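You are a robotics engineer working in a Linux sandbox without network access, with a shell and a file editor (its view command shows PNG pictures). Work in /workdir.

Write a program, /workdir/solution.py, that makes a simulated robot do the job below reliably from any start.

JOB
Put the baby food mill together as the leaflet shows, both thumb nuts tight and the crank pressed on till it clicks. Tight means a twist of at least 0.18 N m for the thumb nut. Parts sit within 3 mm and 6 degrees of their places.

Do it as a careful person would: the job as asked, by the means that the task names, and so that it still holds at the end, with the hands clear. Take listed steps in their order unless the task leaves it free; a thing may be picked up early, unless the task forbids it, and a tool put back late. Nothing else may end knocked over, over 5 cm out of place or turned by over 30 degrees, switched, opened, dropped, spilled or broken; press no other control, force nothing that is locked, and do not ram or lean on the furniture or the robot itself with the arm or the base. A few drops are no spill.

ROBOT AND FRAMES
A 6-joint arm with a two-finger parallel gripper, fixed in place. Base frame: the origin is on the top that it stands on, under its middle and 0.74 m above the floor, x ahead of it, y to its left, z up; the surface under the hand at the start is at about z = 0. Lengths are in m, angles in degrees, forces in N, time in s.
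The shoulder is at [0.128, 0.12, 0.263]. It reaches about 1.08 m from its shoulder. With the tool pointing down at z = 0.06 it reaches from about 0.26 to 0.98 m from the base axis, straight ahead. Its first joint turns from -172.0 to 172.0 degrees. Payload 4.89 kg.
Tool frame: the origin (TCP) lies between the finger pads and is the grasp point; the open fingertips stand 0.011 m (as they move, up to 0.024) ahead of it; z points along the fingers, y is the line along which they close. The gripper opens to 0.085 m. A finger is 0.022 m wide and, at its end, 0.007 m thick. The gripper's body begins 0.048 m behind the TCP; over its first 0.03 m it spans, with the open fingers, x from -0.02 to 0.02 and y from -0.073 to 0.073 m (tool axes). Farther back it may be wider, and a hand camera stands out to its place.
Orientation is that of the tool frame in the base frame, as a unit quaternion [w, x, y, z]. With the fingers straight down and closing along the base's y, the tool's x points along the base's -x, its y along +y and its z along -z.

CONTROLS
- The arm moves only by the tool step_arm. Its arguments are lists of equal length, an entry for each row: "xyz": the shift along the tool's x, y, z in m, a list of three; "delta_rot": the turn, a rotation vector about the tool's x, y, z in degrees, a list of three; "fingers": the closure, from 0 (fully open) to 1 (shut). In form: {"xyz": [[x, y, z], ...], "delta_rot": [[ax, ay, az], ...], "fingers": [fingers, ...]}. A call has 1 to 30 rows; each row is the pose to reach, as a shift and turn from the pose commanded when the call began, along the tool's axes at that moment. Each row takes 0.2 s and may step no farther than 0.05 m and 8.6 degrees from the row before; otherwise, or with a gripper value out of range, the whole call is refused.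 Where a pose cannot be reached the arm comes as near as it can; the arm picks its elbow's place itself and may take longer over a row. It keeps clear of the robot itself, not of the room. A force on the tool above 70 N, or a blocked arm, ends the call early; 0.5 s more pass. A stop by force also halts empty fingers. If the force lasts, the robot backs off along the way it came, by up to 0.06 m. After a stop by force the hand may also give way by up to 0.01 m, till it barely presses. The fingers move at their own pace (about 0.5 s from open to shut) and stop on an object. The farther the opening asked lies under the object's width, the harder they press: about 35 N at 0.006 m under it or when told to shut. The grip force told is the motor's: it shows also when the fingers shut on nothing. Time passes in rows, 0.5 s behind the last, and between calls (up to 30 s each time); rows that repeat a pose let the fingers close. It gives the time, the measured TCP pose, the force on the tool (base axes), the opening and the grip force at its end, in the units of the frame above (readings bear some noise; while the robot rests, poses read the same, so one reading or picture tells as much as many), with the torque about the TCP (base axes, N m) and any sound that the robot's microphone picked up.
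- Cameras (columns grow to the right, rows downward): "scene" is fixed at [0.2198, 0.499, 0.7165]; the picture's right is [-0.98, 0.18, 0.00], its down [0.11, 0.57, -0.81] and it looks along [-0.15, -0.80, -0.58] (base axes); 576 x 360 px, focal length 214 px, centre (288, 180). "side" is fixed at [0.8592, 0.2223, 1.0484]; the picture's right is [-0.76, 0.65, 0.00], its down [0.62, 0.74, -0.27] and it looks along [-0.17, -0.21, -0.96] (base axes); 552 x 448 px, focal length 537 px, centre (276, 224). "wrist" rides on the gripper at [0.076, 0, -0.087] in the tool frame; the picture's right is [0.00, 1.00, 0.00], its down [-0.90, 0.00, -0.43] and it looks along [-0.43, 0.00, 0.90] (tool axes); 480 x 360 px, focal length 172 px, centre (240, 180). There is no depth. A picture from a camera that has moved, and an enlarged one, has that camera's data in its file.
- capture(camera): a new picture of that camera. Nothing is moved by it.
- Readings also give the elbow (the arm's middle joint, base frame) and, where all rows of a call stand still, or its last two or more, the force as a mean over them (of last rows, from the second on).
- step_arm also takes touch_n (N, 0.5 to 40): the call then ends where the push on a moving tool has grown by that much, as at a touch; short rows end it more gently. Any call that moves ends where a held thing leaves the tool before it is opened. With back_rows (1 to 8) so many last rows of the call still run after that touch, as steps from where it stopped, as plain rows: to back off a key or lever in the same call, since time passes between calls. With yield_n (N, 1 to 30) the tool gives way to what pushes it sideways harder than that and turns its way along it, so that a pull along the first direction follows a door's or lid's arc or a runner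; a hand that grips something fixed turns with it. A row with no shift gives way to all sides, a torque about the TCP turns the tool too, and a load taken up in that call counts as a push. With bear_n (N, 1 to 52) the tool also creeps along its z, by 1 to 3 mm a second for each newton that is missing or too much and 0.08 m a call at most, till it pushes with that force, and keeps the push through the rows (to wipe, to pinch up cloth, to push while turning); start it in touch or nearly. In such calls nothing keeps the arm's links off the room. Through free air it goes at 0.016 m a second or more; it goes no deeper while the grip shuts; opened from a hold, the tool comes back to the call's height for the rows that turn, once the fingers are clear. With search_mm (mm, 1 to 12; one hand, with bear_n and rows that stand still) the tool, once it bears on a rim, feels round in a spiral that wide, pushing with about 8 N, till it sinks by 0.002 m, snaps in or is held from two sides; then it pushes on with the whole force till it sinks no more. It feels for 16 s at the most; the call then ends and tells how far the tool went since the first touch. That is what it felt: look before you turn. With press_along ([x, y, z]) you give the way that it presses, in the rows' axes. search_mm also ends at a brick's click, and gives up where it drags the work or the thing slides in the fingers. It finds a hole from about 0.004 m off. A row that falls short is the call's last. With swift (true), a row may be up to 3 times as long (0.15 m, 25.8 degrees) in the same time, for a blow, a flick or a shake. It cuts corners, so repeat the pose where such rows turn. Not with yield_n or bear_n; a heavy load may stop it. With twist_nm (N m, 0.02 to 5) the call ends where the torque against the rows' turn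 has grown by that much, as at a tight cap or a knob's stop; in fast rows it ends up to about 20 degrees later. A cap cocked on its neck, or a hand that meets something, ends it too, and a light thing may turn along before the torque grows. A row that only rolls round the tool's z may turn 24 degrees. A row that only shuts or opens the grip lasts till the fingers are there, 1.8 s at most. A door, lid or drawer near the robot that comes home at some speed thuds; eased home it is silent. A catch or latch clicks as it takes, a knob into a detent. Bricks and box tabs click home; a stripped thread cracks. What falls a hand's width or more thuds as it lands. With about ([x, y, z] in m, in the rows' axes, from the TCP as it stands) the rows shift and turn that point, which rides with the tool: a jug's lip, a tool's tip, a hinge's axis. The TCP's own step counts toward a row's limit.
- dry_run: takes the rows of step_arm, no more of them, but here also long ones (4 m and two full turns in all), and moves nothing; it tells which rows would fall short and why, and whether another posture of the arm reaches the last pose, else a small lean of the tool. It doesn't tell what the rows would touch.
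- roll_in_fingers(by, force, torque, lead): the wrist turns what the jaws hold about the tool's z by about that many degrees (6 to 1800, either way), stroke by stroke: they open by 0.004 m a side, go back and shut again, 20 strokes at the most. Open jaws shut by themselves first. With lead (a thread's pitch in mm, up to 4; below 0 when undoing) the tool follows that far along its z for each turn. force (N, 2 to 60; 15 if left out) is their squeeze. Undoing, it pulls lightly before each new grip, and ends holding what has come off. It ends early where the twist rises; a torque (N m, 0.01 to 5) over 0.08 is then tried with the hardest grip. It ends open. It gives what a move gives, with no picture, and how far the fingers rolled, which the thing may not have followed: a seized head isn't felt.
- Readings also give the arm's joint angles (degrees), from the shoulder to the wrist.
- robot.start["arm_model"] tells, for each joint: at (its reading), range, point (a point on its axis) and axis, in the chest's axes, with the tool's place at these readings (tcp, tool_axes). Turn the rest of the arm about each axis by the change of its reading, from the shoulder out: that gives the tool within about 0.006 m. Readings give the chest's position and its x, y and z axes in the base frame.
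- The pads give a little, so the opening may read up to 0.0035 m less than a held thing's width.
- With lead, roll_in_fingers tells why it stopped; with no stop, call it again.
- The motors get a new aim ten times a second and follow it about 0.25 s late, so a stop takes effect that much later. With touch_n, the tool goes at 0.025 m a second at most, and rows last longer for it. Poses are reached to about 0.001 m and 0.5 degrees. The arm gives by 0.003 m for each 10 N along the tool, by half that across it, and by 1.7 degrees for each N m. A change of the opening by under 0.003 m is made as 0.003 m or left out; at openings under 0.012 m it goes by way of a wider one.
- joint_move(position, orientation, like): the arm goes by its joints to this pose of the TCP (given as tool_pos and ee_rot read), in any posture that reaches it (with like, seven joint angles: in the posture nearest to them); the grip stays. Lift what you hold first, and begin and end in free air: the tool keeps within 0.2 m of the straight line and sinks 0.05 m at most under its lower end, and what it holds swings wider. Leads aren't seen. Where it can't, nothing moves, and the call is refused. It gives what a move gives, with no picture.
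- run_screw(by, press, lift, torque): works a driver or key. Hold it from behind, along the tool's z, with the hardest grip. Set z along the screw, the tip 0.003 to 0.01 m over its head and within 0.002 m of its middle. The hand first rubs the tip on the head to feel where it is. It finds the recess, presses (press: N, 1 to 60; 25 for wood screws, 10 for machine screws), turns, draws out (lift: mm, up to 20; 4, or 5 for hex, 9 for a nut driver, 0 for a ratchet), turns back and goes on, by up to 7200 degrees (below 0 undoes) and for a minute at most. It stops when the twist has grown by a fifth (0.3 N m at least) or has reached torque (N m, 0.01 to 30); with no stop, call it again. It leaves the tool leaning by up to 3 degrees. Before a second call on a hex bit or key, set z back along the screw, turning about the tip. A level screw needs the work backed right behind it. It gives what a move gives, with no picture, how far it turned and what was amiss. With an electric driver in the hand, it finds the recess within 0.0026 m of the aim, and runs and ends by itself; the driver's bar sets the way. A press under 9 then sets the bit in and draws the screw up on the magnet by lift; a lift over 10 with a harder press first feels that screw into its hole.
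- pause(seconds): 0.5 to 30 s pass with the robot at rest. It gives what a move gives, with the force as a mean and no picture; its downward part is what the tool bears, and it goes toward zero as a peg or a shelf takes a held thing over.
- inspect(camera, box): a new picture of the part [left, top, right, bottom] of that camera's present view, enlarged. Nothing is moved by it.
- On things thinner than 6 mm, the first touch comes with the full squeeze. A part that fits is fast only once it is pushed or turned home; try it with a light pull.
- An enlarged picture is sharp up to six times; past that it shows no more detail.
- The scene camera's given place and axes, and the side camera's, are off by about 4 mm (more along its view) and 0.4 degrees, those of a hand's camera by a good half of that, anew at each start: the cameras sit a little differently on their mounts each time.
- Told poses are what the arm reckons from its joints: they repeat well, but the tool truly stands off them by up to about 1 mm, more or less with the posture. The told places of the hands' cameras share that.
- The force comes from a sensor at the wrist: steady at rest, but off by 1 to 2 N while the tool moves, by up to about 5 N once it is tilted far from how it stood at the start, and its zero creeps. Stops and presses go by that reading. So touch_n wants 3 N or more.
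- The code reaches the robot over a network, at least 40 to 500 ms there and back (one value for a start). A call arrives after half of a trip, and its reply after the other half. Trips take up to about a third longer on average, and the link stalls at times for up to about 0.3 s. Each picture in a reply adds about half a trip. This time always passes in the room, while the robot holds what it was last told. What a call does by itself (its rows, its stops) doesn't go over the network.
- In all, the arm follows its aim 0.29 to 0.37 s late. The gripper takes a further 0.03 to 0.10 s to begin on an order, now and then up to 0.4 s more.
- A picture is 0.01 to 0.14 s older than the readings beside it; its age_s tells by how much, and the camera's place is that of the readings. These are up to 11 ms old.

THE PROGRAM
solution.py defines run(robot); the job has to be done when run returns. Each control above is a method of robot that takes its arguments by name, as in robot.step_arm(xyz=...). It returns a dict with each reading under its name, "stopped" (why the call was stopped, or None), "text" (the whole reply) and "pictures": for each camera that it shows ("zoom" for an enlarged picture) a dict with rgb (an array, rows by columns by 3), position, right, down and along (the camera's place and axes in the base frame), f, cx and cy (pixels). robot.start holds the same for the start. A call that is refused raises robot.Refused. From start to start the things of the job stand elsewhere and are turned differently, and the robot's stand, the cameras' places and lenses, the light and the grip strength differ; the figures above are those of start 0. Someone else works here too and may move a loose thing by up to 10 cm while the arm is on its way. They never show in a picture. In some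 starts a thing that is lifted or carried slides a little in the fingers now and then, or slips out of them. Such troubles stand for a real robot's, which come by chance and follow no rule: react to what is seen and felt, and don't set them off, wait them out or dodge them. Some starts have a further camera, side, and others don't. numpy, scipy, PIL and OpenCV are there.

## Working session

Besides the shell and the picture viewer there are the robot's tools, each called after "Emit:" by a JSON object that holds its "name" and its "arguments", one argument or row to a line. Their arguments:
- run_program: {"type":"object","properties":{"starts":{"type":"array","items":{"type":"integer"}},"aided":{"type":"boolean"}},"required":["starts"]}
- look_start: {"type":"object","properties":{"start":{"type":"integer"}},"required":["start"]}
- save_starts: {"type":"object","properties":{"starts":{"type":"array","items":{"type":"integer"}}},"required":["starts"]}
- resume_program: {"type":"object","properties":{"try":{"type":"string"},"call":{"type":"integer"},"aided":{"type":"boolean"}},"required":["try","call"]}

Start 0 reads:
t: 0.0
tool_pos: [0.4733, -0.0799, 0.2748]
ee_rot: [0.0, -0.001, 1.0, 0.0]
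contact_force: [0.0, 0.0, 0.0]
moment: [0.0, 0.0, 0.0]
finger_gap: 0.0853
grip_force: 0.0
joint angles: [-29.5, -7.5, 0.0, 122.8, 115.3, 90.0, -29.6]
elbow: [0.015, 0.0331, 0.6842]
chest position: [-0.0001, -0.0, 0.2628]
chest axes: [[1.0, 0.0, 0.0], [0.0, 1.0, 0.0], [0.0, 0.0, 1.0]]
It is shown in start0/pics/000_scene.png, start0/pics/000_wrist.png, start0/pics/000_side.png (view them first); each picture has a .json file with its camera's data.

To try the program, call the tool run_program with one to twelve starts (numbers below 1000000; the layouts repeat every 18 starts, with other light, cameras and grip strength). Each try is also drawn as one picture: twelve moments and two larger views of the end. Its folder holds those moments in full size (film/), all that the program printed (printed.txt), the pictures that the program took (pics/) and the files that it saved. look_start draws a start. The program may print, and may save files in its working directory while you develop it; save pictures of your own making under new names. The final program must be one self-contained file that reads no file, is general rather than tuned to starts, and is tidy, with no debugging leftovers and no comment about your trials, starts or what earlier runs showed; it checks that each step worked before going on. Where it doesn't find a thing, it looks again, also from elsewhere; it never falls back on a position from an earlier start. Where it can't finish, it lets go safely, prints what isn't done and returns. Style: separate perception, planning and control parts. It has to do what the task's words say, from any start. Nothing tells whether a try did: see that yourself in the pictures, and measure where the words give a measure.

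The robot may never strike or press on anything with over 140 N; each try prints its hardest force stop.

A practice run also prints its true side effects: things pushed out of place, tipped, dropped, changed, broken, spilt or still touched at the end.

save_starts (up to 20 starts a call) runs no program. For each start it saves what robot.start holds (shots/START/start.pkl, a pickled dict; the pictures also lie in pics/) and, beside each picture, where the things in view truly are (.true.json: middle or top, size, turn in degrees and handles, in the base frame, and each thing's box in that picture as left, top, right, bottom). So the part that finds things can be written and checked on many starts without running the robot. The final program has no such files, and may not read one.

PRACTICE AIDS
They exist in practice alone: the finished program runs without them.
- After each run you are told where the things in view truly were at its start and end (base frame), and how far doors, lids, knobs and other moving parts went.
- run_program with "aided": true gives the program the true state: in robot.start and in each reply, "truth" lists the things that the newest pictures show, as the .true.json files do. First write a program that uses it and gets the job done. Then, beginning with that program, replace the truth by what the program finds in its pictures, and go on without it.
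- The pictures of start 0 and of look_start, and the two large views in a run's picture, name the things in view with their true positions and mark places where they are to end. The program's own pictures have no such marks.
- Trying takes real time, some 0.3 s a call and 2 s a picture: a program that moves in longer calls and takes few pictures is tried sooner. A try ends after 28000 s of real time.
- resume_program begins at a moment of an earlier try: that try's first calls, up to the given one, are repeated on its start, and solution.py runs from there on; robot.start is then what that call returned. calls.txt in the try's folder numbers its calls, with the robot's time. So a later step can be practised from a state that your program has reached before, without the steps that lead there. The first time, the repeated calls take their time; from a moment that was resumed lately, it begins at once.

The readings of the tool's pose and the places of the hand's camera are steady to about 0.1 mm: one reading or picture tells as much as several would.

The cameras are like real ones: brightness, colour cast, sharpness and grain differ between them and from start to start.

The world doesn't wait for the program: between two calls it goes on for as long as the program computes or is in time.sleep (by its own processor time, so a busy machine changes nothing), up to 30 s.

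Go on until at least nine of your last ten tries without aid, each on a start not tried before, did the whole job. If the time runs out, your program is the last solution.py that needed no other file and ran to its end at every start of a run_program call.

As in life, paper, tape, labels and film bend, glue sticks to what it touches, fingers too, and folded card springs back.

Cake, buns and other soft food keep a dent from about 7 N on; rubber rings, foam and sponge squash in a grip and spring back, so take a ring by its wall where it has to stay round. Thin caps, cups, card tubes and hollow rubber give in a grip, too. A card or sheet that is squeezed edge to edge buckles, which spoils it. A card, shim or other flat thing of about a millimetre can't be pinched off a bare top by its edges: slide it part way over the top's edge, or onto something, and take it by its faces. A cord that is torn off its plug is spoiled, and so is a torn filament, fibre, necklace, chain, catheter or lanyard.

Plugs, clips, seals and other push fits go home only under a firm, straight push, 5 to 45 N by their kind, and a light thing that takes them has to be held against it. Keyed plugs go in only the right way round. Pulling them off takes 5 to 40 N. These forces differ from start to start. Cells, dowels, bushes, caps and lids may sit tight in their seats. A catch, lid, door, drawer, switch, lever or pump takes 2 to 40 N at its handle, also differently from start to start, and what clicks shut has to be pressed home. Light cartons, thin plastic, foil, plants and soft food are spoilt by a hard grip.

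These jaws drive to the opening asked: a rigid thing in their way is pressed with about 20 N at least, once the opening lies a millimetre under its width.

```bash
cd /workdir; ls -laR . | head -50; cat start0/pics/*.json; nproc; python3 -c "import cv2, scipy, numpy; print(cv2.__version__, scipy.__version__, numpy.__version__)"
```

```text
.:
total 16
drwxr-xr-x  4 agent agent 4096 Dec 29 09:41 .
drwxr-xr-x 22 root  root  4096 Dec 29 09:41 ..
drwxr-xr-x  2 agent agent 4096 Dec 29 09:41 pics
drwxr-xr-x  3 agent agent 4096 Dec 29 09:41 start0

./pics:
total 8
drwxr-xr-x 2 agent agent 4096 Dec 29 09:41 .
drwxr-xr-x 4 agent agent 4096 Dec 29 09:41 ..

./start0:
total 12
drwxr-xr-x 3 agent agent 4096 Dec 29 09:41 .
drwxr-xr-x 4 agent agent 4096 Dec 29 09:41 ..
drwxr-xr-x 2 agent agent 4096 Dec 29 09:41 pics

./start0/pics:
total 1032
drwxr-xr-x 2 agent agent   4096 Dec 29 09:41 .
drwxr-xr-x 3 agent agent   4096 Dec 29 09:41 ..
-rw-r--r-- 1 agent agent    195 Jan  1  1970 000_scene.json
-rw-r--r-- 1 agent agent 393030 Jan  1  1970 000_scene.png
-rw-r--r-- 1 agent agent    197 Jan  1  1970 000_side.json
-rw-r--r-- 1 agent agent 366314 Jan  1  1970 000_side.png
-rw-r--r-- 1 agent agent    198 Jan  1  1970 000_wrist.json
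-rw-r--r-- 1 agent agent 271271 Jan  1  1970 000_wrist.png
{"position": [0.2198, 0.499, 0.7165], "right": [-0.9828, 0.1848, 0.0], "down": [0.1079, 0.5736, -0.812], "along": [-0.1501, -0.798, -0.5837], "f": 214.2, "cx": 288.0, "cy": 180.0, "age_s": 0.097}{"position": [0.8592, 0.2223, 1.0484], "right": [-0.7639, 0.6454, 0.0], "down": [0.6214, 0.7355, -0.2701], "along": [-0.1743, -0.2063, -0.9628], "f": 537.3, "cx": 276.0, "cy": 224.0, "age_s": 0.08}{"position": [0.3976, -0.0798, 0.3612], "right": [-0.0006, 1.0, -0.0013], "down": [0.9031, 0.0011, 0.4294], "along": [0.4294, -0.0009, -0.9031], "f": 172.0, "cx": 240.0, "cy": 180.0, "age_s": 0.085}2
4.12.0 1.16.1 2.3.5
```

View /workdir/start0/pics/000_scene.png

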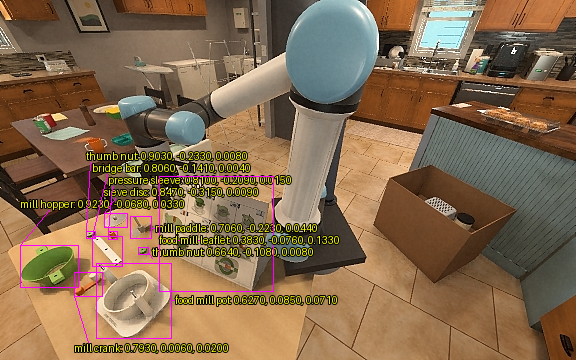

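View /workdir/start0/pics/000_wrist.png

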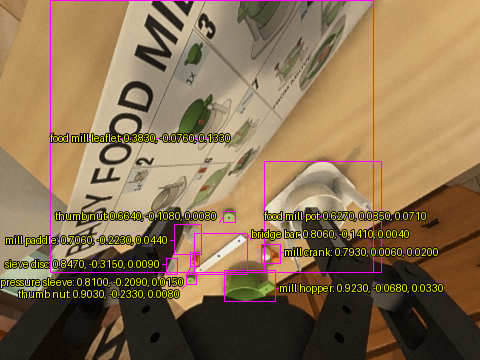

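View /workdir/start0/pics/000_side.png

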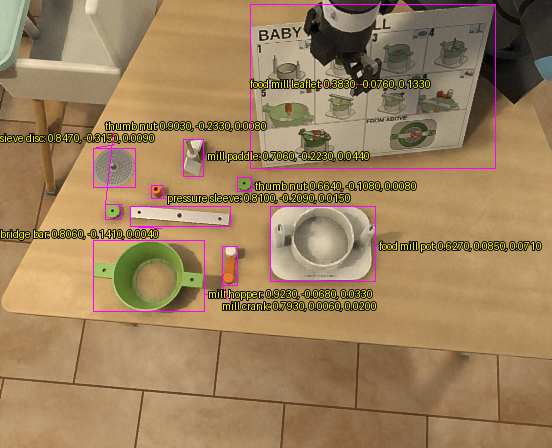

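Emit:
{"name": "save_starts", "arguments": {
  "starts": [0,1,2,3,4,5,6,7,8,9,10,11,12,13,14,15,16,17]
}}

```text
shots/0: start.pkl, pics/000_scene.true.json, pics/000_wrist.true.json, pics/000_side.true.json
shots/1: start.pkl, pics/000_scene.true.json, pics/000_wrist.true.json, pics/000_side.true.json
shots/2: start.pkl, pics/000_scene.true.json, pics/000_wrist.true.json, pics/000_side.true.json
shots/3: start.pkl, pics/000_scene.true.json, pics/000_wrist.true.json, pics/000_side.true.json
shots/4: start.pkl, pics/000_scene.true.json, pics/000_wrist.true.json, pics/000_side.true.json
shots/5: start.pkl, pics/000_scene.true.json, pics/000_wrist.true.json, pics/000_side.true.json
shots/6: start.pkl, pics/000_scene.true.json, pics/000_wrist.true.json, pics/000_side.true.json
shots/7: start.pkl, pics/000_scene.true.json, pics/000_wrist.true.json, pics/000_side.true.json
shots/8: start.pkl, pics/000_scene.true.json, pics/000_wrist.true.json, pics/000_side.true.json
shots/9: start.pkl, pics/000_scene.true.json, pics/000_wrist.true.json, pics/000_side.true.json
shots/10: start.pkl, pics/000_scene.true.json, pics/000_wrist.true.json, pics/000_side.true.json
shots/11: start.pkl, pics/000_scene.true.json, pics/000_wrist.true.json, pics/000_side.true.json
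shots/12: start.pkl, pics/000_scene.true.json, pics/000_wrist.true.json, pics/000_side.true.json
shots/13: start.pkl, pics/000_scene.true.json, pics/000_wrist.true.json, pics/000_side.true.json
shots/14: start.pkl, pics/000_scene.true.json, pics/000_wrist.true.json, pics/000_side.true.json
shots/15: start.pkl, pics/000_scene.true.json, pics/000_wrist.true.json, pics/000_side.true.json
shots/16: start.pkl, pics/000_scene.true.json, pics/000_wrist.true.json, pics/000_side.true.json
shots/17: start.pkl, pics/000_scene.true.json, pics/000_wrist.true.json, pics/000_side.true.json
```

```bash
cd /workdir; ls -R shots/0; cat shots/0/pics/000_side.true.json; echo; python3 -c "
import pickle
d=pickle.load(open('shots/0/start.pkl','rb'))
for k,v in d.items():
    if k=='pictures':
        for c,p in v.items(): print(c,{a:(b.shape if a=='rgb' else b) for a,b in p.items()})
    else: print(k,v)
"
```

```text
shots/0:
pics
start.pkl

shots/0/pics:
000_scene.json
000_scene.png
000_scene.true.json
000_side.json
000_side.png
000_side.true.json
000_wrist.json
000_wrist.png
000_wrist.true.json
{"time_s": 0.0, "things": [{"name": "food mill pot", "centre": [0.627, 0.085, 0.071], "size": [0.2, 0.15, 0.142], "yaw": 140.0, "tilt": 0, "foot_top_z": [0.0, 0.142], "box": [270, 206, 375, 281]}, {"name": "mill hopper", "centre": [0.923, -0.068, 0.033], "size": [0.204, 0.133, 0.065], "yaw": 134.0, "tilt": 0, "foot_top_z": [0.0, 0.065], "box": [93, 240, 204, 311]}, {"name": "sieve disc", "centre": [0.847, -0.315, 0.009], "size": [0.088, 0.088, 0.018], "yaw": -174.0, "tilt": 0, "foot_top_z": [0.0, 0.018], "box": [93, 148, 135, 187]}, {"name": "mill paddle", "centre": [0.706, -0.223, 0.044], "size": [0.074, 0.036, 0.088], "yaw": 37.0, "tilt": 0, "foot_top_z": [0.0, 0.088], "box": [183, 139, 203, 176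]}, {"name": "pressure sleeve", "centre": [0.81, -0.209, 0.015], "size": [0.019, 0.019, 0.029], "yaw": 146.0, "tilt": 0, "foot_top_z": [0.0, 0.029], "box": [151, 185, 163, 198]}, {"name": "bridge bar", "centre": [0.806, -0.141, 0.004], "size": [0.2, 0.024, 0.008], "yaw": 135.0, "tilt": 0, "foot_top_z": [0.0, 0.008], "box": [130, 206, 230, 226]}, {"name": "thumb nut", "centre": [0.664, -0.108, 0.008], "size": [0.028, 0.028, 0.016], "yaw": 122.0, "tilt": 0, "foot_top_z": [0.0, 0.016], "box": [237, 177, 251, 191]}, {"name": "thumb nut", "centre": [0.903, -0.233, 0.008], "size": [0.028, 0.028, 0.016], "yaw": -45.0, "tilt": 0, "foot_top_z": [0.0, 0.016], "box": [105, 204, 121, 219]}, {"name": "mill crank", "centre": [0.793, 0.006, 0.02], "size": [0.07, 0.022, 0.04], "yaw": -137.0, "tilt": 0, "foot_top_z": [0.0, 0.04], "box": [222, 246, 237, 285]}, {"name": "food mill leaflet", "centre": [0.383, -0.076, 0.133], "size": [0.42, 0.193, 0.265], "yaw": 146.0, "tilt": 0, "foot_top_z": [0.0, 0.265], "box": [250, 4, 495, 168]}]}
stopped None
text t: 0.0
tool_pos: [0.4733, -0.0799, 0.2748]
ee_rot: [0.0, -0.001, 1.0, 0.0]
contact_force: [0.0, 0.0, 0.0]
moment: [0.0, 0.0, 0.0]
finger_gap: 0.0853
grip_force: 0.0
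joint angles: [-29.5, -7.5, 0.0, 122.8, 115.3, 90.0, -29.6]
elbow: [0.015, 0.0331, 0.6842]
chest position: [-0.0001, -0.0, 0.2628]
chest axes: [[1.0, 0.0, 0.0], [0.0, 1.0, 0.0], [0.0, 0.0, 1.0]]
t 0.0
tool_pos [0.4733, -0.0799, 0.2748]
ee_rot [0.0, -0.001, 1.0, 0.0]
contact_force [0.0, 0.0, 0.0]
moment [0.0, 0.0, 0.0]
finger_gap 0.0853
grip_force 0.0
joint angles [-29.5, -7.5, 0.0, 122.8, 115.3, 90.0, -29.6]
elbow [0.015, 0.0331, 0.6842]
chest position [-0.0001, -0.0, 0.2628]
chest axes [[1.0, 0.0, 0.0], [0.0, 1.0, 0.0], [0.0, 0.0, 1.0]]
scene {'position': array([0.2198, 0.499 , 0.7165]), 'right': array([-0.9828,  0.1848,  0.    ]), 'down': array([ 0.1079,  0.5736, -0.812 ]), 'along': array([-0.1501, -0.798 , -0.5837]), 'f': 214.2, 'cx': 288.0, 'cy': 180.0, 'age_s': 0.097, 'rgb': (360, 576, 3)}
wrist {'position': array([ 0.3976, -0.0798,  0.3612]), 'right': array([-6.0e-04,  1.0e+00, -1.3e-03]), 'down': array([0.9031, 0.0011, 0.4294]), 'along': array([ 4.294e-01, -9.000e-04, -9.031e-01]), 'f': 172.0, 'cx': 240.0, 'cy': 180.0, 'age_s': 0.085, 'rgb': (360, 480, 3)}
side {'position': array([0.8592, 0.2223, 1.0484]), 'right': array([-0.7639,  0.6454,  0.    ]), 'down': array([ 0.6214,  0.7355, -0.2701]), 'along': array([-0.1743, -0.2063, -0.9628]), 'f': 537.3, 'cx': 276.0, 'cy': 224.0, 'age_s': 0.08, 'rgb': (448, 552, 3)}
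arm_model {'at': [-29.5, -7.5, 0.0, 122.83, 115.34, 90.0, -29.6], 'range': [[-170.0, 170.0], [-95.0, 112.0], [0.0, 0.0], [2.0, 164.0], [-66.0, 273.0], [-170.0, 170.0], [-175.0, 175.0]], 'point': [[0.06, 0.0, 0.0], [0.1279, 0.1201, 0.0], [0.1279, 0.1201, 0.0], [0.0152, 0.0334, 0.4214], [0.3236, -0.1411, 0.2537], [0.3861, -0.0305, 0.2537], [0.4731, -0.0798, 0.1537]], 'axis': [[0.0, 0.0, 1.0], [0.4924, 0.8704, 0.0], [0.0, 0.0, 0.0], [0.4924, 0.8704, 0.0], [-0.4924, -0.8704, 0.0], [-0.8704, 0.4924, -0.0002], [0.0002, -0.0001, -1.0]], 'slides': [False, False, False, False, False, False, False], 'tcp': [0.4732, -0.0798, 0.0117], 'tool_axes': [[-1.0, -0.0018, -0.0002], [-0.0018, 1.0, -0.0001], [0.0002, -0.0001, -1.0]]}
```

```bash
cd /workdir; mkdir -p dev; cat > dev/list.py <<'E'
import pickle,json,glob,numpy as np
for s in range(18):
    d=pickle.load(open(f'shots/{s}/start.pkl','rb'))
    print('== start',s,d['tool_pos'],d['ee_rot'],d['chest position'],d['joint angles'])
    for c,p in d['pictures'].items(): print('  ',c,p['rgb'].shape,p['position'],p['along'],p['f'])
    seen={}
    for f in glob.glob(f'shots/{s}/pics/*.true.json'):
        for t in json.load(open(f))['things']:
            seen[(t['name'],tuple(t['centre']))]=t
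    for k,t in sorted(seen.items()): print('    ',t['name'],t['centre'],t['size'],t['yaw'],t['tilt'],'r=%.2f'%np.hypot(*t['centre'][:2]))
E
python3 dev/list.py
```

```text
== start 0 [0.4733, -0.0799, 0.2748] [0.0, -0.001, 1.0, 0.0] [-0.0001, -0.0, 0.2628] [-29.5, -7.5, 0.0, 122.8, 115.3, 90.0, -29.6]
   scene (360, 576, 3) [0.2198 0.499  0.7165] [-0.1501 -0.798  -0.5837] 214.2
   wrist (360, 480, 3) [ 0.3976 -0.0798  0.3612] [ 4.294e-01 -9.000e-04 -9.031e-01] 172.0
   side (448, 552, 3) [0.8592 0.2223 1.0484] [-0.1743 -0.2063 -0.9628] 537.3
     bridge bar [0.806, -0.141, 0.004] [0.2, 0.024, 0.008] 135.0 0 r=0.82
     food mill leaflet [0.383, -0.076, 0.133] [0.42, 0.193, 0.265] 146.0 0 r=0.39
     food mill pot [0.627, 0.085, 0.071] [0.2, 0.15, 0.142] 140.0 0 r=0.63
     mill crank [0.793, 0.006, 0.02] [0.07, 0.022, 0.04] -137.0 0 r=0.79
     mill hopper [0.923, -0.068, 0.033] [0.204, 0.133, 0.065] 134.0 0 r=0.93
     mill paddle [0.706, -0.223, 0.044] [0.074, 0.036, 0.088] 37.0 0 r=0.74
     pressure sleeve [0.81, -0.209, 0.015] [0.019, 0.019, 0.029] 146.0 0 r=0.84
     sieve disc [0.847, -0.315, 0.009] [0.088, 0.088, 0.018] -174.0 0 r=0.90
     thumb nut [0.664, -0.108, 0.008] [0.028, 0.028, 0.016] 122.0 0 r=0.67
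     thumb nut [0.903, -0.233, 0.008] [0.028, 0.028, 0.016] -45.0 0 r=0.93
== start 1 [0.4297, -0.0442, 0.2967] [0.0, 0.0, 1.0, -0.001] [0.0, -0.0001, 0.263] [-27.8, -16.7, 0.0, 126.3, 109.7, 90.1, -27.9]
   scene (360, 576, 3) [ 0.4004 -0.4992  0.5564] [ 0.3373  0.616  -0.7119] 262.7
   wrist (360, 480, 3) [ 0.3539 -0.0439  0.3832] [ 4.311e-01 -7.000e-04 -9.023e-01] 172.0
   side (448, 552, 3) [0.7632 0.1635 1.0364] [-0.0948 -0.1813 -0.9789] 540.3
     bridge bar [0.761, -0.12, 0.004] [0.2, 0.024, 0.008] 131.0 0 r=0.77
     food mill leaflet [0.363, -0.162, 0.133] [0.42, 0.193, 0.265] 142.0 0 r=0.40
     food mill pot [0.573, 0.067, 0.071] [0.2, 0.15, 0.142] -31.0 0 r=0.58
     mill crank [0.791, -0.017, 0.02] [0.07, 0.022, 0.04] -135.0 0 r=0.79
     mill hopper [0.937, -0.089, 0.033] [0.204, 0.133, 0.065] -58.0 0 r=0.94
     mill paddle [0.711, -0.236, 0.044] [0.074, 0.036, 0.088] 61.0 0 r=0.75
     pressure sleeve [0.652, -0.177, 0.015] [0.019, 0.019, 0.029] 124.0 0 r=0.68
     sieve disc [0.83, -0.304, 0.009] [0.088, 0.088, 0.018] -59.0 0 r=0.88
     thumb nut [0.701, -0.149, 0.008] [0.028, 0.028, 0.016] 83.0 0 r=0.72
     thumb nut [0.892, -0.227, 0.008] [0.028, 0.028, 0.016] -20.0 0 r=0.92
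== start 2 [0.4777, 0.3199, 0.2637] [0.0, 0.0, 1.0, 0.0] [0.0001, -0.0001, 0.2629] [22.7, 8.0, 0.0, 109.0, 117.0, 90.0, 22.7]
   scene (360, 576, 3) [ 0.4005 -0.649   0.5566] [ 0.4017  0.7666 -0.501 ] 254.8
   wrist (360, 480, 3) [0.402  0.32   0.3502] [ 4.305e-01  1.000e-04 -9.026e-01] 172.0
   side (448, 552, 3) [0.8895 0.0771 1.0641] [-0.2546 -0.137  -0.9573] 452.0
     bridge bar [0.766, -0.197, 0.004] [0.2, 0.024, 0.008] 136.0 0 r=0.79
     food mill pot [0.582, 0.028, 0.071] [0.2, 0.15, 0.142] 51.0 0 r=0.58
     mill crank [0.73, -0.039, 0.011] [0.07, 0.022, 0.04] 23.0 90 r=0.73
     mill hopper [0.909, -0.158, 0.033] [0.204, 0.133, 0.065] 143.0 0 r=0.92
     mill paddle [0.726, -0.308, 0.044] [0.074, 0.036, 0.088] 33.0 0 r=0.79
     pressure sleeve [0.687, -0.238, 0.015] [0.019, 0.019, 0.029] -169.0 0 r=0.73
     sieve disc [0.852, -0.382, 0.009] [0.088, 0.088, 0.018] 135.0 0 r=0.93
     thumb nut [0.665, -0.176, 0.008] [0.028, 0.028, 0.016] 91.0 0 r=0.69
     thumb nut [0.879, -0.305, 0.008] [0.028, 0.028, 0.016] -44.0 0 r=0.93
== start 3 [0.6136, 0.2305, 0.3532] [0.0, 0.0, 1.0, 0.0] [-0.0001, -0.0, 0.263] [9.7, 13.7, 0.0, 88.2, 101.9, 90.0, 9.7]
   scene (360, 576, 3) [0.2208 0.4994 0.7164] [ 0.6562 -0.4749 -0.5864] 262.9
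   wrist (360, 480, 3) [0.5378 0.2308 0.4396] [ 4.310e-01 -8.000e-04 -9.024e-01] 172.0
   side (448, 552, 3) [ 0.9636 -1.0757  0.7156] [-0.497   0.6543 -0.5699] 529.6
     bridge bar [0.47, -0.62, 0.004] [0.2, 0.024, 0.008] 90.0 0 r=0.78
     food mill pot [0.524, -0.298, 0.071] [0.2, 0.15, 0.142] 106.0 0 r=0.60
     mill crank [0.548, -0.525, 0.02] [0.07, 0.022, 0.04] 176.0 0 r=0.76
     mill hopper [0.573, -0.662, 0.033] [0.204, 0.133, 0.065] 86.0 0 r=0.88
     mill paddle [0.332, -0.646, 0.044] [0.074, 0.036, 0.088] 1.0 0 r=0.73
     pressure sleeve [0.391, -0.589, 0.015] [0.019, 0.019, 0.029] 113.0 0 r=0.71
     sieve disc [0.334, -0.755, 0.009] [0.088, 0.088, 0.018] -175.0 0 r=0.83
     thumb nut [0.391, -0.536, 0.008] [0.028, 0.028, 0.016] -76.0 0 r=0.66
     thumb nut [0.426, -0.695, 0.008] [0.028, 0.028, 0.016] -89.0 0 r=0.82
== start 4 [0.5048, 0.2261, 0.3523] [0.0, -0.001, 1.0, 0.0] [-0.0001, 0.0001, 0.2631] [11.4, 0.0, 0.0, 103.8, 103.8, 90.0, 11.3]
   scene (360, 576, 3) [0.0504 0.499  0.5566] [ 0.3211 -0.7981 -0.5098] 245.6
   wrist (360, 480, 3) [0.4294 0.2261 0.4389] [ 4.297e-01  1.000e-04 -9.030e-01] 172.0
   side (448, 552, 3) [0.843  0.1991 1.0485] [-0.1435 -0.2201 -0.9649] 562.7
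     bridge bar [0.806, -0.141, 0.004] [0.2, 0.024, 0.008] 135.0 0 r=0.82
     food mill leaflet [0.405, -0.096, 0.133] [0.42, 0.193, 0.265] 133.0 0 r=0.42
     food mill pot [0.642, 0.078, 0.071] [0.2, 0.15, 0.142] -145.0 0 r=0.65
     mill crank [0.82, -0.004, 0.011] [0.07, 0.022, 0.04] -127.0 90 r=0.82
     mill hopper [0.916, -0.117, 0.033] [0.204, 0.133, 0.065] 135.0 0 r=0.92
     mill paddle [0.741, -0.221, 0.044] [0.074, 0.036, 0.088] 39.0 0 r=0.77
     pressure sleeve [0.829, -0.238, 0.015] [0.019, 0.019, 0.029] -163.0 0 r=0.86
     sieve disc [0.791, -0.327, 0.009] [0.088, 0.088, 0.018] 175.0 0 r=0.86
     thumb nut [0.695, -0.149, 0.008] [0.028, 0.028, 0.016] 141.0 0 r=0.71
     thumb nut [0.905, -0.25, 0.008] [0.028, 0.028, 0.016] 62.0 0 r=0.94
== start 5 [0.4839, -0.2034, 0.3589] [0.0, 0.0, 1.0, -0.001] [0.0, -0.0002, 0.263] [-42.2, -4.3, 0.0, 107.0, 102.7, 90.1, -42.2]
   scene (360, 576, 3) [0.0501 0.4989 0.7167] [ 0.1099 -0.8746 -0.4723] 238.7
   wrist (360, 480, 3) [ 0.4081 -0.2035  0.4453] [ 4.305e-01 -2.000e-04 -9.026e-01] 172.0
   side (448, 552, 3) [0.9405 0.0902 0.9784] [-0.2351 -0.2379 -0.9424] 467.4
     bridge bar [0.836, -0.18, 0.004] [0.2, 0.024, 0.008] 133.0 0 r=0.86
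     food mill leaflet [0.5, -0.241, 0.133] [0.42, 0.193, 0.265] 134.0 0 r=0.56
     food mill pot [0.641, 0.059, 0.071] [0.2, 0.15, 0.142] 26.0 0 r=0.64
     mill crank [0.825, -0.043, 0.02] [0.07, 0.022, 0.04] -121.0 0 r=0.83
     mill hopper [0.967, -0.129, 0.033] [0.204, 0.133, 0.065] 136.0 0 r=0.98
     mill paddle [0.761, -0.262, 0.044] [0.074, 0.036, 0.088] 54.0 0 r=0.80
     pressure sleeve [0.748, -0.183, 0.015] [0.019, 0.019, 0.029] -165.0 0 r=0.77
     sieve disc [0.855, -0.348, 0.009] [0.088, 0.088, 0.018] -152.0 0 r=0.92
     thumb nut [0.667, -0.185, 0.008] [0.028, 0.028, 0.016] -175.0 0 r=0.69
     thumb nut [0.947, -0.272, 0.008] [0.028, 0.028, 0.016] -54.0 0 r=0.99
== start 6 [0.6044, -0.0084, 0.3535] [0.001, 0.001, 1.0, 0.0] [-0.0001, -0.0, 0.2629] [-15.1, 6.2, 0.0, 97.1, 103.4, 90.0, -15.1]
   scene (360, 576, 3) [ 0.4007 -0.6491  0.5566] [ 0.544   0.7041 -0.4564] 217.6
   wrist (360, 480, 3) [ 0.5285 -0.0083  0.4398] [ 4.323e-01  6.000e-04 -9.018e-01] 172.0
   side (448, 552, 3) [ 0.7904 -0.1784  1.0782] [-0.0402  0.0384 -0.9985] 409.2
     bridge bar [0.841, -0.247, 0.004] [0.2, 0.024, 0.008] 135.0 0 r=0.88
     food mill leaflet [0.398, -0.159, 0.133] [0.42, 0.193, 0.265] 130.0 0 r=0.43
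     food mill pot [0.631, -0.041, 0.071] [0.2, 0.15, 0.142] -14.0 0 r=0.63
     mill crank [0.826, -0.102, 0.02] [0.07, 0.022, 0.04] -121.0 0 r=0.83
     mill hopper [0.945, -0.196, 0.033] [0.204, 0.133, 0.065] 141.0 0 r=0.97
     mill paddle [0.79, -0.298, 0.044] [0.074, 0.036, 0.088] 49.0 0 r=0.84
     pressure sleeve [0.737, -0.209, 0.015] [0.019, 0.019, 0.029] -167.0 0 r=0.77
     sieve disc [0.85, -0.425, 0.009] [0.088, 0.088, 0.018] -166.0 0 r=0.95
     thumb nut [0.72, -0.26, 0.008] [0.028, 0.028, 0.016] -48.0 0 r=0.77
     thumb nut [0.944, -0.36, 0.008] [0.028, 0.028, 0.016] -32.0 0 r=1.01
== start 7 [0.4453, -0.1613, 0.3211] [0.0, 0.0, 1.0, 0.0] [0.0001, 0.0, 0.2629] [-41.4, -10.6, 0.0, 118.1, 107.5, 90.0, -41.4]
   scene (360, 576, 3) [0.2209 0.4998 0.7165] [ 0.7912 -0.1474 -0.5935] 193.5
   wrist (360, 480, 3) [ 0.3696 -0.1617  0.4077] [ 0.4301 -0.0027 -0.9027] 172.0
   side (448, 552, 3) [0.9714 0.0079 1.0009] [-0.3402 -0.0369 -0.9396] 512.8
     bridge bar [0.81, -0.15, 0.004] [0.2, 0.024, 0.008] 135.0 0 r=0.82
     food mill leaflet [0.369, -0.149, 0.133] [0.42, 0.193, 0.265] 136.0 0 r=0.40
     food mill pot [0.588, 0.105, 0.071] [0.2, 0.15, 0.142] 86.0 0 r=0.60
     mill crank [0.784, -0.008, 0.02] [0.07, 0.022, 0.04] -136.0 0 r=0.78
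     mill hopper [0.913, -0.095, 0.033] [0.204, 0.133, 0.065] 135.0 0 r=0.92
     mill paddle [0.714, -0.22, 0.044] [0.074, 0.036, 0.088] 46.0 0 r=0.75
     pressure sleeve [0.623, -0.107, 0.015] [0.019, 0.019, 0.029] 116.0 0 r=0.63
     sieve disc [0.801, -0.318, 0.009] [0.088, 0.088, 0.018] -39.0 0 r=0.86
     thumb nut [0.691, -0.074, 0.008] [0.028, 0.028, 0.016] 47.0 0 r=0.69
     thumb nut [0.892, -0.264, 0.008] [0.028, 0.028, 0.016] -46.0 0 r=0.93
== start 8 [0.5937, 0.1957, 0.3546] [0.0, 0.0, 1.0, 0.0] [-0.0001, 0.0002, 0.2628] [6.5, 9.5, 0.0, 93.1, 102.6, 90.0, 6.5]
   scene (360, 576, 3) [ 0.4006 -0.4991  0.5566] [ 0.4838  0.6946 -0.5324] 240.5
   wrist (360, 480, 3) [0.518  0.1954 0.4412] [ 0.431  -0.0013 -0.9023] 172.0
   side (448, 552, 3) [0.9099 0.0841 1.0222] [-0.155  -0.2384 -0.9587] 559.1
     bridge bar [0.825, -0.244, 0.004] [0.2, 0.024, 0.008] 133.0 0 r=0.86
     food mill pot [0.628, -0.02, 0.071] [0.2, 0.15, 0.142] 24.0 0 r=0.63
     mill crank [0.811, -0.1, 0.011] [0.07, 0.022, 0.04] 43.0 90 r=0.82
     mill hopper [0.958, -0.203, 0.033] [0.204, 0.133, 0.065] 134.0 0 r=0.98
     mill paddle [0.763, -0.35, 0.044] [0.074, 0.036, 0.088] 39.0 0 r=0.84
     pressure sleeve [0.74, -0.25, 0.015] [0.019, 0.019, 0.029] -107.0 0 r=0.78
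     sieve disc [0.853, -0.425, 0.009] [0.088, 0.088, 0.018] -69.0 0 r=0.95
     thumb nut [0.726, -0.156, 0.008] [0.028, 0.028, 0.016] 47.0 0 r=0.74
     thumb nut [0.944, -0.34, 0.008] [0.028, 0.028, 0.016] 81.0 0 r=1.00
== start 9 [0.5737, 0.0389, 0.2982] [0.0, 0.0, 1.0, 0.0] [0.0, -0.0001, 0.2631] [-10.8, 4.5, 0.0, 107.4, 111.9, 90.0, -10.7]
   scene (360, 576, 3) [0.4006 0.4992 0.5566] [ 0.5056 -0.6893 -0.5189] 264.3
   wrist (360, 480, 3) [0.4978 0.0386 0.3846] [ 4.308e-01 -2.000e-04 -9.025e-01] 172.0
   side (448, 552, 3) [1.071  0.1615 1.3576] [-0.2602 -0.1889 -0.9469] 615.4
     bridge bar [0.841, -0.177, 0.004] [0.2, 0.024, 0.008] 135.0 0 r=0.86
     food mill leaflet [0.395, -0.123, 0.133] [0.42, 0.193, 0.265] 136.0 0 r=0.41
     food mill pot [0.597, 0.052, 0.071] [0.2, 0.15, 0.142] 24.0 0 r=0.60
     mill crank [0.819, -0.045, 0.02] [0.07, 0.022, 0.04] -115.0 0 r=0.82
     mill hopper [0.949, -0.12, 0.033] [0.204, 0.133, 0.065] 130.0 0 r=0.96
     mill paddle [0.803, -0.26, 0.044] [0.074, 0.036, 0.088] 57.0 0 r=0.84
     pressure sleeve [0.746, -0.09, 0.015] [0.019, 0.019, 0.029] -177.0 0 r=0.75
     sieve disc [0.863, -0.345, 0.009] [0.088, 0.088, 0.018] -32.0 0 r=0.93
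     thumb nut [0.709, -0.243, 0.008] [0.028, 0.028, 0.016] -109.0 0 r=0.75
     thumb nut [0.946, -0.281, 0.008] [0.028, 0.028, 0.016] -30.0 0 r=0.99
== start 10 [0.5953, -0.1614, 0.3062] [-0.001, 0.0, 1.0, -0.001] [-0.0, 0.0001, 0.2629] [-30.6, 10.1, 0.0, 99.8, 109.8, 90.1, -30.6]
   scene (360, 576, 3) [0.2209 0.4993 0.5563] [ 0.7372 -0.5793 -0.3478] 230.7
   wrist (360, 480, 3) [ 0.5196 -0.1612  0.3926] [ 0.428  -0.001  -0.9038] 172.0
   side (448, 552, 3) [0.9471 0.0613 1.0104] [-0.1261 -0.1772 -0.9761] 564.4
     bridge bar [0.867, -0.214, 0.004] [0.2, 0.024, 0.008] 135.0 0 r=0.89
     food mill leaflet [0.535, -0.261, 0.133] [0.42, 0.193, 0.265] 131.0 0 r=0.60
     food mill pot [0.691, 0.021, 0.071] [0.2, 0.15, 0.142] -53.0 0 r=0.69
     mill crank [0.851, -0.079, 0.02] [0.07, 0.022, 0.04] -131.0 0 r=0.85
     mill hopper [0.985, -0.18, 0.033] [0.204, 0.133, 0.065] 137.0 0 r=1.00
     mill paddle [0.832, -0.29, 0.044] [0.074, 0.036, 0.088] 43.0 0 r=0.88
     pressure sleeve [0.757, -0.266, 0.015] [0.019, 0.019, 0.029] -92.0 0 r=0.80
     sieve disc [0.865, -0.378, 0.009] [0.088, 0.088, 0.018] 128.0 0 r=0.94
     thumb nut [0.73, -0.213, 0.008] [0.028, 0.028, 0.016] -38.0 0 r=0.76
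     thumb nut [0.94, -0.335, 0.008] [0.028, 0.028, 0.016] -36.0 0 r=1.00
== start 11 [0.6059, 0.1019, 0.3469] [-0.001, 0.0, 1.0, 0.0] [0.0, 0.0001, 0.263] [-3.4, 8.0, 0.0, 96.0, 103.9, 90.0, -3.3]
   scene (360, 576, 3) [ 0.4006 -0.4994  0.7163] [ 0.4672  0.4495 -0.7614] 279.1
   wrist (360, 480, 3) [0.5302 0.1022 0.4336] [ 4.301e-01 -2.000e-04 -9.028e-01] 172.0
   side (448, 552, 3) [ 0.7353 -0.25    1.0443] [ 0.0465  0.0953 -0.9944] 502.3
     bridge bar [0.61, -0.29, 0.004] [0.2, 0.024, 0.008] 136.0 0 r=0.68
     food mill pot [0.646, -0.07, 0.071] [0.2, 0.15, 0.142] -141.0 0 r=0.65
     mill crank [0.752, -0.183, 0.02] [0.07, 0.022, 0.04] -145.0 0 r=0.77
     mill hopper [0.911, -0.23, 0.033] [0.204, 0.133, 0.065] -37.0 0 r=0.94
     mill paddle [0.774, -0.366, 0.044] [0.074, 0.036, 0.088] 25.0 0 r=0.86
     pressure sleeve [0.705, -0.299, 0.015] [0.019, 0.019, 0.029] -60.0 0 r=0.77
     sieve disc [0.83, -0.475, 0.009] [0.088, 0.088, 0.018] -111.0 0 r=0.96
     thumb nut [0.674, -0.225, 0.008] [0.028, 0.028, 0.016] 136.0 0 r=0.71
     thumb nut [0.907, -0.389, 0.008] [0.028, 0.028, 0.016] -35.0 0 r=0.99
== start 12 [0.486, -0.2393, 0.3153] [0.0, 0.0, 1.0, 0.0] [0.0001, -0.0001, 0.2629] [-45.2, 0.0, 0.0, 109.5, 109.5, 90.0, -45.2]
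   scene (360, 576, 3) [0.2204 0.499  0.7165] [ 0.273  -0.7642 -0.5843] 234.4
   wrist (360, 480, 3) [ 0.41   -0.239   0.4018] [ 4.286e-01 -4.000e-04 -9.036e-01] 172.0
   side (448, 552, 3) [ 1.0007 -0.0541  0.9705] [-0.3436 -0.0737 -0.9362] 516.3
     bridge bar [0.806, -0.212, 0.004] [0.2, 0.024, 0.008] 135.0 0 r=0.83
     food mill leaflet [0.415, -0.262, 0.133] [0.42, 0.193, 0.265] 137.0 0 r=0.49
     food mill pot [0.585, -0.003, 0.071] [0.2, 0.15, 0.142] 132.0 0 r=0.59
     mill crank [0.764, -0.072, 0.011] [0.07, 0.022, 0.04] 120.0 90 r=0.77
     mill hopper [0.935, -0.156, 0.033] [0.204, 0.133, 0.065] 135.0 0 r=0.95
     mill paddle [0.754, -0.316, 0.044] [0.074, 0.036, 0.088] 52.0 0 r=0.82
     pressure sleeve [0.724, -0.186, 0.015] [0.019, 0.019, 0.029] -145.0 0 r=0.75
     sieve disc [0.826, -0.389, 0.009] [0.088, 0.088, 0.018] -129.0 0 r=0.91
     thumb nut [0.644, -0.239, 0.008] [0.028, 0.028, 0.016] 171.0 0 r=0.69
     thumb nut [0.901, -0.32, 0.008] [0.028, 0.028, 0.016] 116.0 0 r=0.96
== start 13 [0.4219, -0.4622, 0.2757] [0.0, -0.001, 1.0, -0.001] [0.0001, 0.0001, 0.263] [-65.1, 15.2, 0.0, 98.2, 113.4, 90.0, -65.2]
   scene (360, 576, 3) [0.0503 0.6492 0.7163] [ 0.25   -0.6504 -0.7173] 257.2
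   wrist (360, 480, 3) [ 0.3465 -0.4623  0.3619] [ 4.306e-01  8.000e-04 -9.025e-01] 172.0
   side (448, 552, 3) [ 0.6281 -0.3621  1.0429] [ 0.1249  0.2859 -0.9501] 528.0
     bridge bar [0.807, -0.219, 0.004] [0.2, 0.024, 0.008] 125.0 0 r=0.84
     food mill leaflet [0.424, -0.291, 0.133] [0.42, 0.193, 0.265] 135.0 0 r=0.51
     food mill pot [0.635, -0.027, 0.071] [0.2, 0.15, 0.142] 122.0 0 r=0.64
     mill crank [0.825, -0.111, 0.02] [0.07, 0.022, 0.04] -146.0 0 r=0.83
     mill hopper [0.955, -0.183, 0.033] [0.204, 0.133, 0.065] 140.0 0 r=0.97
     mill paddle [0.747, -0.347, 0.044] [0.074, 0.036, 0.088] 46.0 0 r=0.82
     pressure sleeve [0.727, -0.222, 0.015] [0.019, 0.019, 0.029] 131.0 0 r=0.76
     sieve disc [0.858, -0.405, 0.009] [0.088, 0.088, 0.018] -38.0 0 r=0.95
     thumb nut [0.672, -0.233, 0.008] [0.028, 0.028, 0.016] -36.0 0 r=0.71
     thumb nut [0.94, -0.354, 0.008] [0.028, 0.028, 0.016] -47.0 0 r=1.00
== start 14 [0.3442, -0.3403, 0.3118] [0.0, -0.001, 1.0, -0.001] [0.0, 0.0, 0.2629] [-67.7, -6.3, 0.0, 116.0, 109.8, 90.1, -67.8]
   scene (360, 576, 3) [0.2204 0.4991 0.7165] [ 0.34   -0.7207 -0.6041] 274.9
   wrist (360, 480, 3) [ 0.2685 -0.3405  0.398 ] [ 4.306e-01 -7.000e-04 -9.026e-01] 172.0
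   side (448, 552, 3) [0.5925 0.1438 1.0661] [ 0.0635 -0.2241 -0.9725] 435.9
     bridge bar [0.841, -0.177, 0.004] [0.2, 0.024, 0.008] 135.0 0 r=0.86
     food mill leaflet [0.426, -0.163, 0.133] [0.42, 0.193, 0.265] 150.0 0 r=0.46
     food mill pot [0.64, 0.098, 0.071] [0.2, 0.15, 0.142] -28.0 0 r=0.65
     mill crank [0.805, -0.051, 0.02] [0.07, 0.022, 0.04] -128.0 0 r=0.81
     mill hopper [0.959, -0.121, 0.033] [0.204, 0.133, 0.065] 137.0 0 r=0.97
     mill paddle [0.783, -0.229, 0.044] [0.074, 0.036, 0.088] 49.0 0 r=0.82
     pressure sleeve [0.753, -0.177, 0.015] [0.019, 0.019, 0.029] 83.0 0 r=0.77
     sieve disc [0.829, -0.353, 0.009] [0.088, 0.088, 0.018] 180.0 0 r=0.90
     thumb nut [0.711, -0.106, 0.008] [0.028, 0.028, 0.016] -146.0 0 r=0.72
     thumb nut [0.942, -0.282, 0.008] [0.028, 0.028, 0.016] -54.0 0 r=0.98
== start 15 [0.487, -0.3263, 0.2707] [0.001, 0.001, 1.0, 0.0] [0.0, -0.0001, 0.2629] [-51.9, 9.1, 0.0, 106.6, 115.7, 90.0, -51.8]
   scene (360, 576, 3) [0.2206 0.6492 0.7164] [ 0.4682 -0.6328 -0.6167] 251.6
   wrist (360, 480, 3) [ 0.4112 -0.3264  0.3572] [ 4.314e-01  7.000e-04 -9.021e-01] 172.0
   side (448, 552, 3) [ 0.4303 -0.662   1.0729] [ 0.0252  0.1289 -0.9913] 474.6
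     bridge bar [0.47, -0.72, 0.004] [0.2, 0.024, 0.008] 90.0 0 r=0.86
     food mill leaflet [0.154, -0.381, 0.133] [0.42, 0.193, 0.265] 97.0 0 r=0.41
     food mill pot [0.491, -0.411, 0.071] [0.2, 0.15, 0.142] 112.0 0 r=0.64
     mill crank [0.542, -0.618, 0.02] [0.07, 0.022, 0.04] 162.0 0 r=0.82
     mill hopper [0.585, -0.765, 0.033] [0.204, 0.133, 0.065] 86.0 0 r=0.96
     mill paddle [0.391, -0.737, 0.044] [0.074, 0.036, 0.088] 10.0 0 r=0.83
     pressure sleeve [0.425, -0.625, 0.015] [0.019, 0.019, 0.029] -93.0 0 r=0.76
     sieve disc [0.366, -0.83, 0.009] [0.088, 0.088, 0.018] -80.0 0 r=0.91
     thumb nut [0.418, -0.671, 0.008] [0.028, 0.028, 0.016] -48.0 0 r=0.79
     thumb nut [0.456, -0.872, 0.008] [0.028, 0.028, 0.016] 153.0 0 r=0.98
== start 16 [0.4273, 0.2053, 0.3135] [0.0, 0.0, 1.0, 0.0] [0.0001, 0.0002, 0.2629] [10.6, -9.8, 0.0, 118.6, 108.8, 90.0, 10.6]
   scene (360, 576, 3) [ 0.3997 -0.649   0.7165] [-0.2582  0.7486 -0.6107] 193.0
   wrist (360, 480, 3) [0.3518 0.2055 0.4   ] [ 4.316e-01  3.000e-04 -9.021e-01] 172.0
   side (448, 552, 3) [0.8507 0.0475 1.0961] [-0.1381 -0.0848 -0.9868] 507.5
     bridge bar [0.841, -0.177, 0.004] [0.2, 0.024, 0.008] 135.0 0 r=0.86
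     food mill leaflet [0.434, -0.123, 0.133] [0.42, 0.193, 0.265] 132.0 0 r=0.45
     food mill pot [0.638, 0.066, 0.071] [0.2, 0.15, 0.142] 69.0 0 r=0.64
     mill crank [0.812, -0.049, 0.011] [0.07, 0.022, 0.04] -99.0 90 r=0.81
     mill hopper [0.963, -0.132, 0.033] [0.204, 0.133, 0.065] 127.0 0 r=0.97
     mill paddle [0.74, -0.263, 0.044] [0.074, 0.036, 0.088] 41.0 0 r=0.79
     pressure sleeve [0.751, -0.149, 0.015] [0.019, 0.019, 0.029] -86.0 0 r=0.77
     sieve disc [0.858, -0.34, 0.009] [0.088, 0.088, 0.018] -89.0 0 r=0.92
     thumb nut [0.705, -0.125, 0.008] [0.028, 0.028, 0.016] -57.0 0 r=0.72
     thumb nut [0.951, -0.283, 0.008] [0.028, 0.028, 0.016] -53.0 0 r=0.99
== start 17 [0.3388, -0.2889, 0.2813] [-0.001, 0.0, 1.0, 0.002] [-0.0, 0.0001, 0.2631] [-65.5, -10.9, 0.0, 124.4, 113.4, 90.0, -65.5]
   scene (360, 576, 3) [0.0502 0.6488 0.7169] [ 0.142  -0.9633 -0.2279] 215.0
   wrist (360, 480, 3) [ 0.263  -0.289   0.3677] [ 0.4305  0.0024 -0.9027] 172.0
   side (448, 552, 3) [ 0.9306 -0.11    0.9878] [-0.3079 -0.1346 -0.9419] 458.0
     bridge bar [0.806, -0.283, 0.004] [0.2, 0.024, 0.008] 135.0 0 r=0.85
     food mill leaflet [0.346, -0.206, 0.133] [0.42, 0.193, 0.265] 125.0 0 r=0.40
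     food mill pot [0.577, -0.045, 0.071] [0.2, 0.15, 0.142] -127.0 0 r=0.58
     mill crank [0.786, -0.142, 0.02] [0.07, 0.022, 0.04] -117.0 0 r=0.80
     mill hopper [0.918, -0.245, 0.033] [0.204, 0.133, 0.065] 136.0 0 r=0.95
     mill paddle [0.707, -0.38, 0.044] [0.074, 0.036, 0.088] 22.0 0 r=0.80
     pressure sleeve [0.723, -0.296, 0.015] [0.019, 0.019, 0.029] -96.0 0 r=0.78
     sieve disc [0.819, -0.447, 0.009] [0.088, 0.088, 0.018] -78.0 0 r=0.93
     thumb nut [0.682, -0.244, 0.008] [0.028, 0.028, 0.016] -67.0 0 r=0.72
     thumb nut [0.904, -0.378, 0.008] [0.028, 0.028, 0.016] -43.0 0 r=0.98
```

```bash
cd /workdir; cat > dev/mont.py <<'E'
import pickle,numpy as np,cv2
for cam in ['scene','side','wrist']:
    ims=[]
    for s in range(18):
        d=pickle.load(open(f'shots/{s}/start.pkl','rb'))
        im=cv2.resize(d['pictures'][cam]['rgb'],(576,400))[:,:,::-1].copy()
        cv2.putText(im,str(s),(5,25),0,1,(0,255,255),2)
        ims.append(im)
    for k in range(2):
        cv2.imwrite(f'dev/m_{cam}{k}.png',np.vstack([np.hstack(ims[k*9+i*3:k*9+i*3+3]) for i in range(3)]))
E
python3 dev/mont.py
```

```text
(no output)
```

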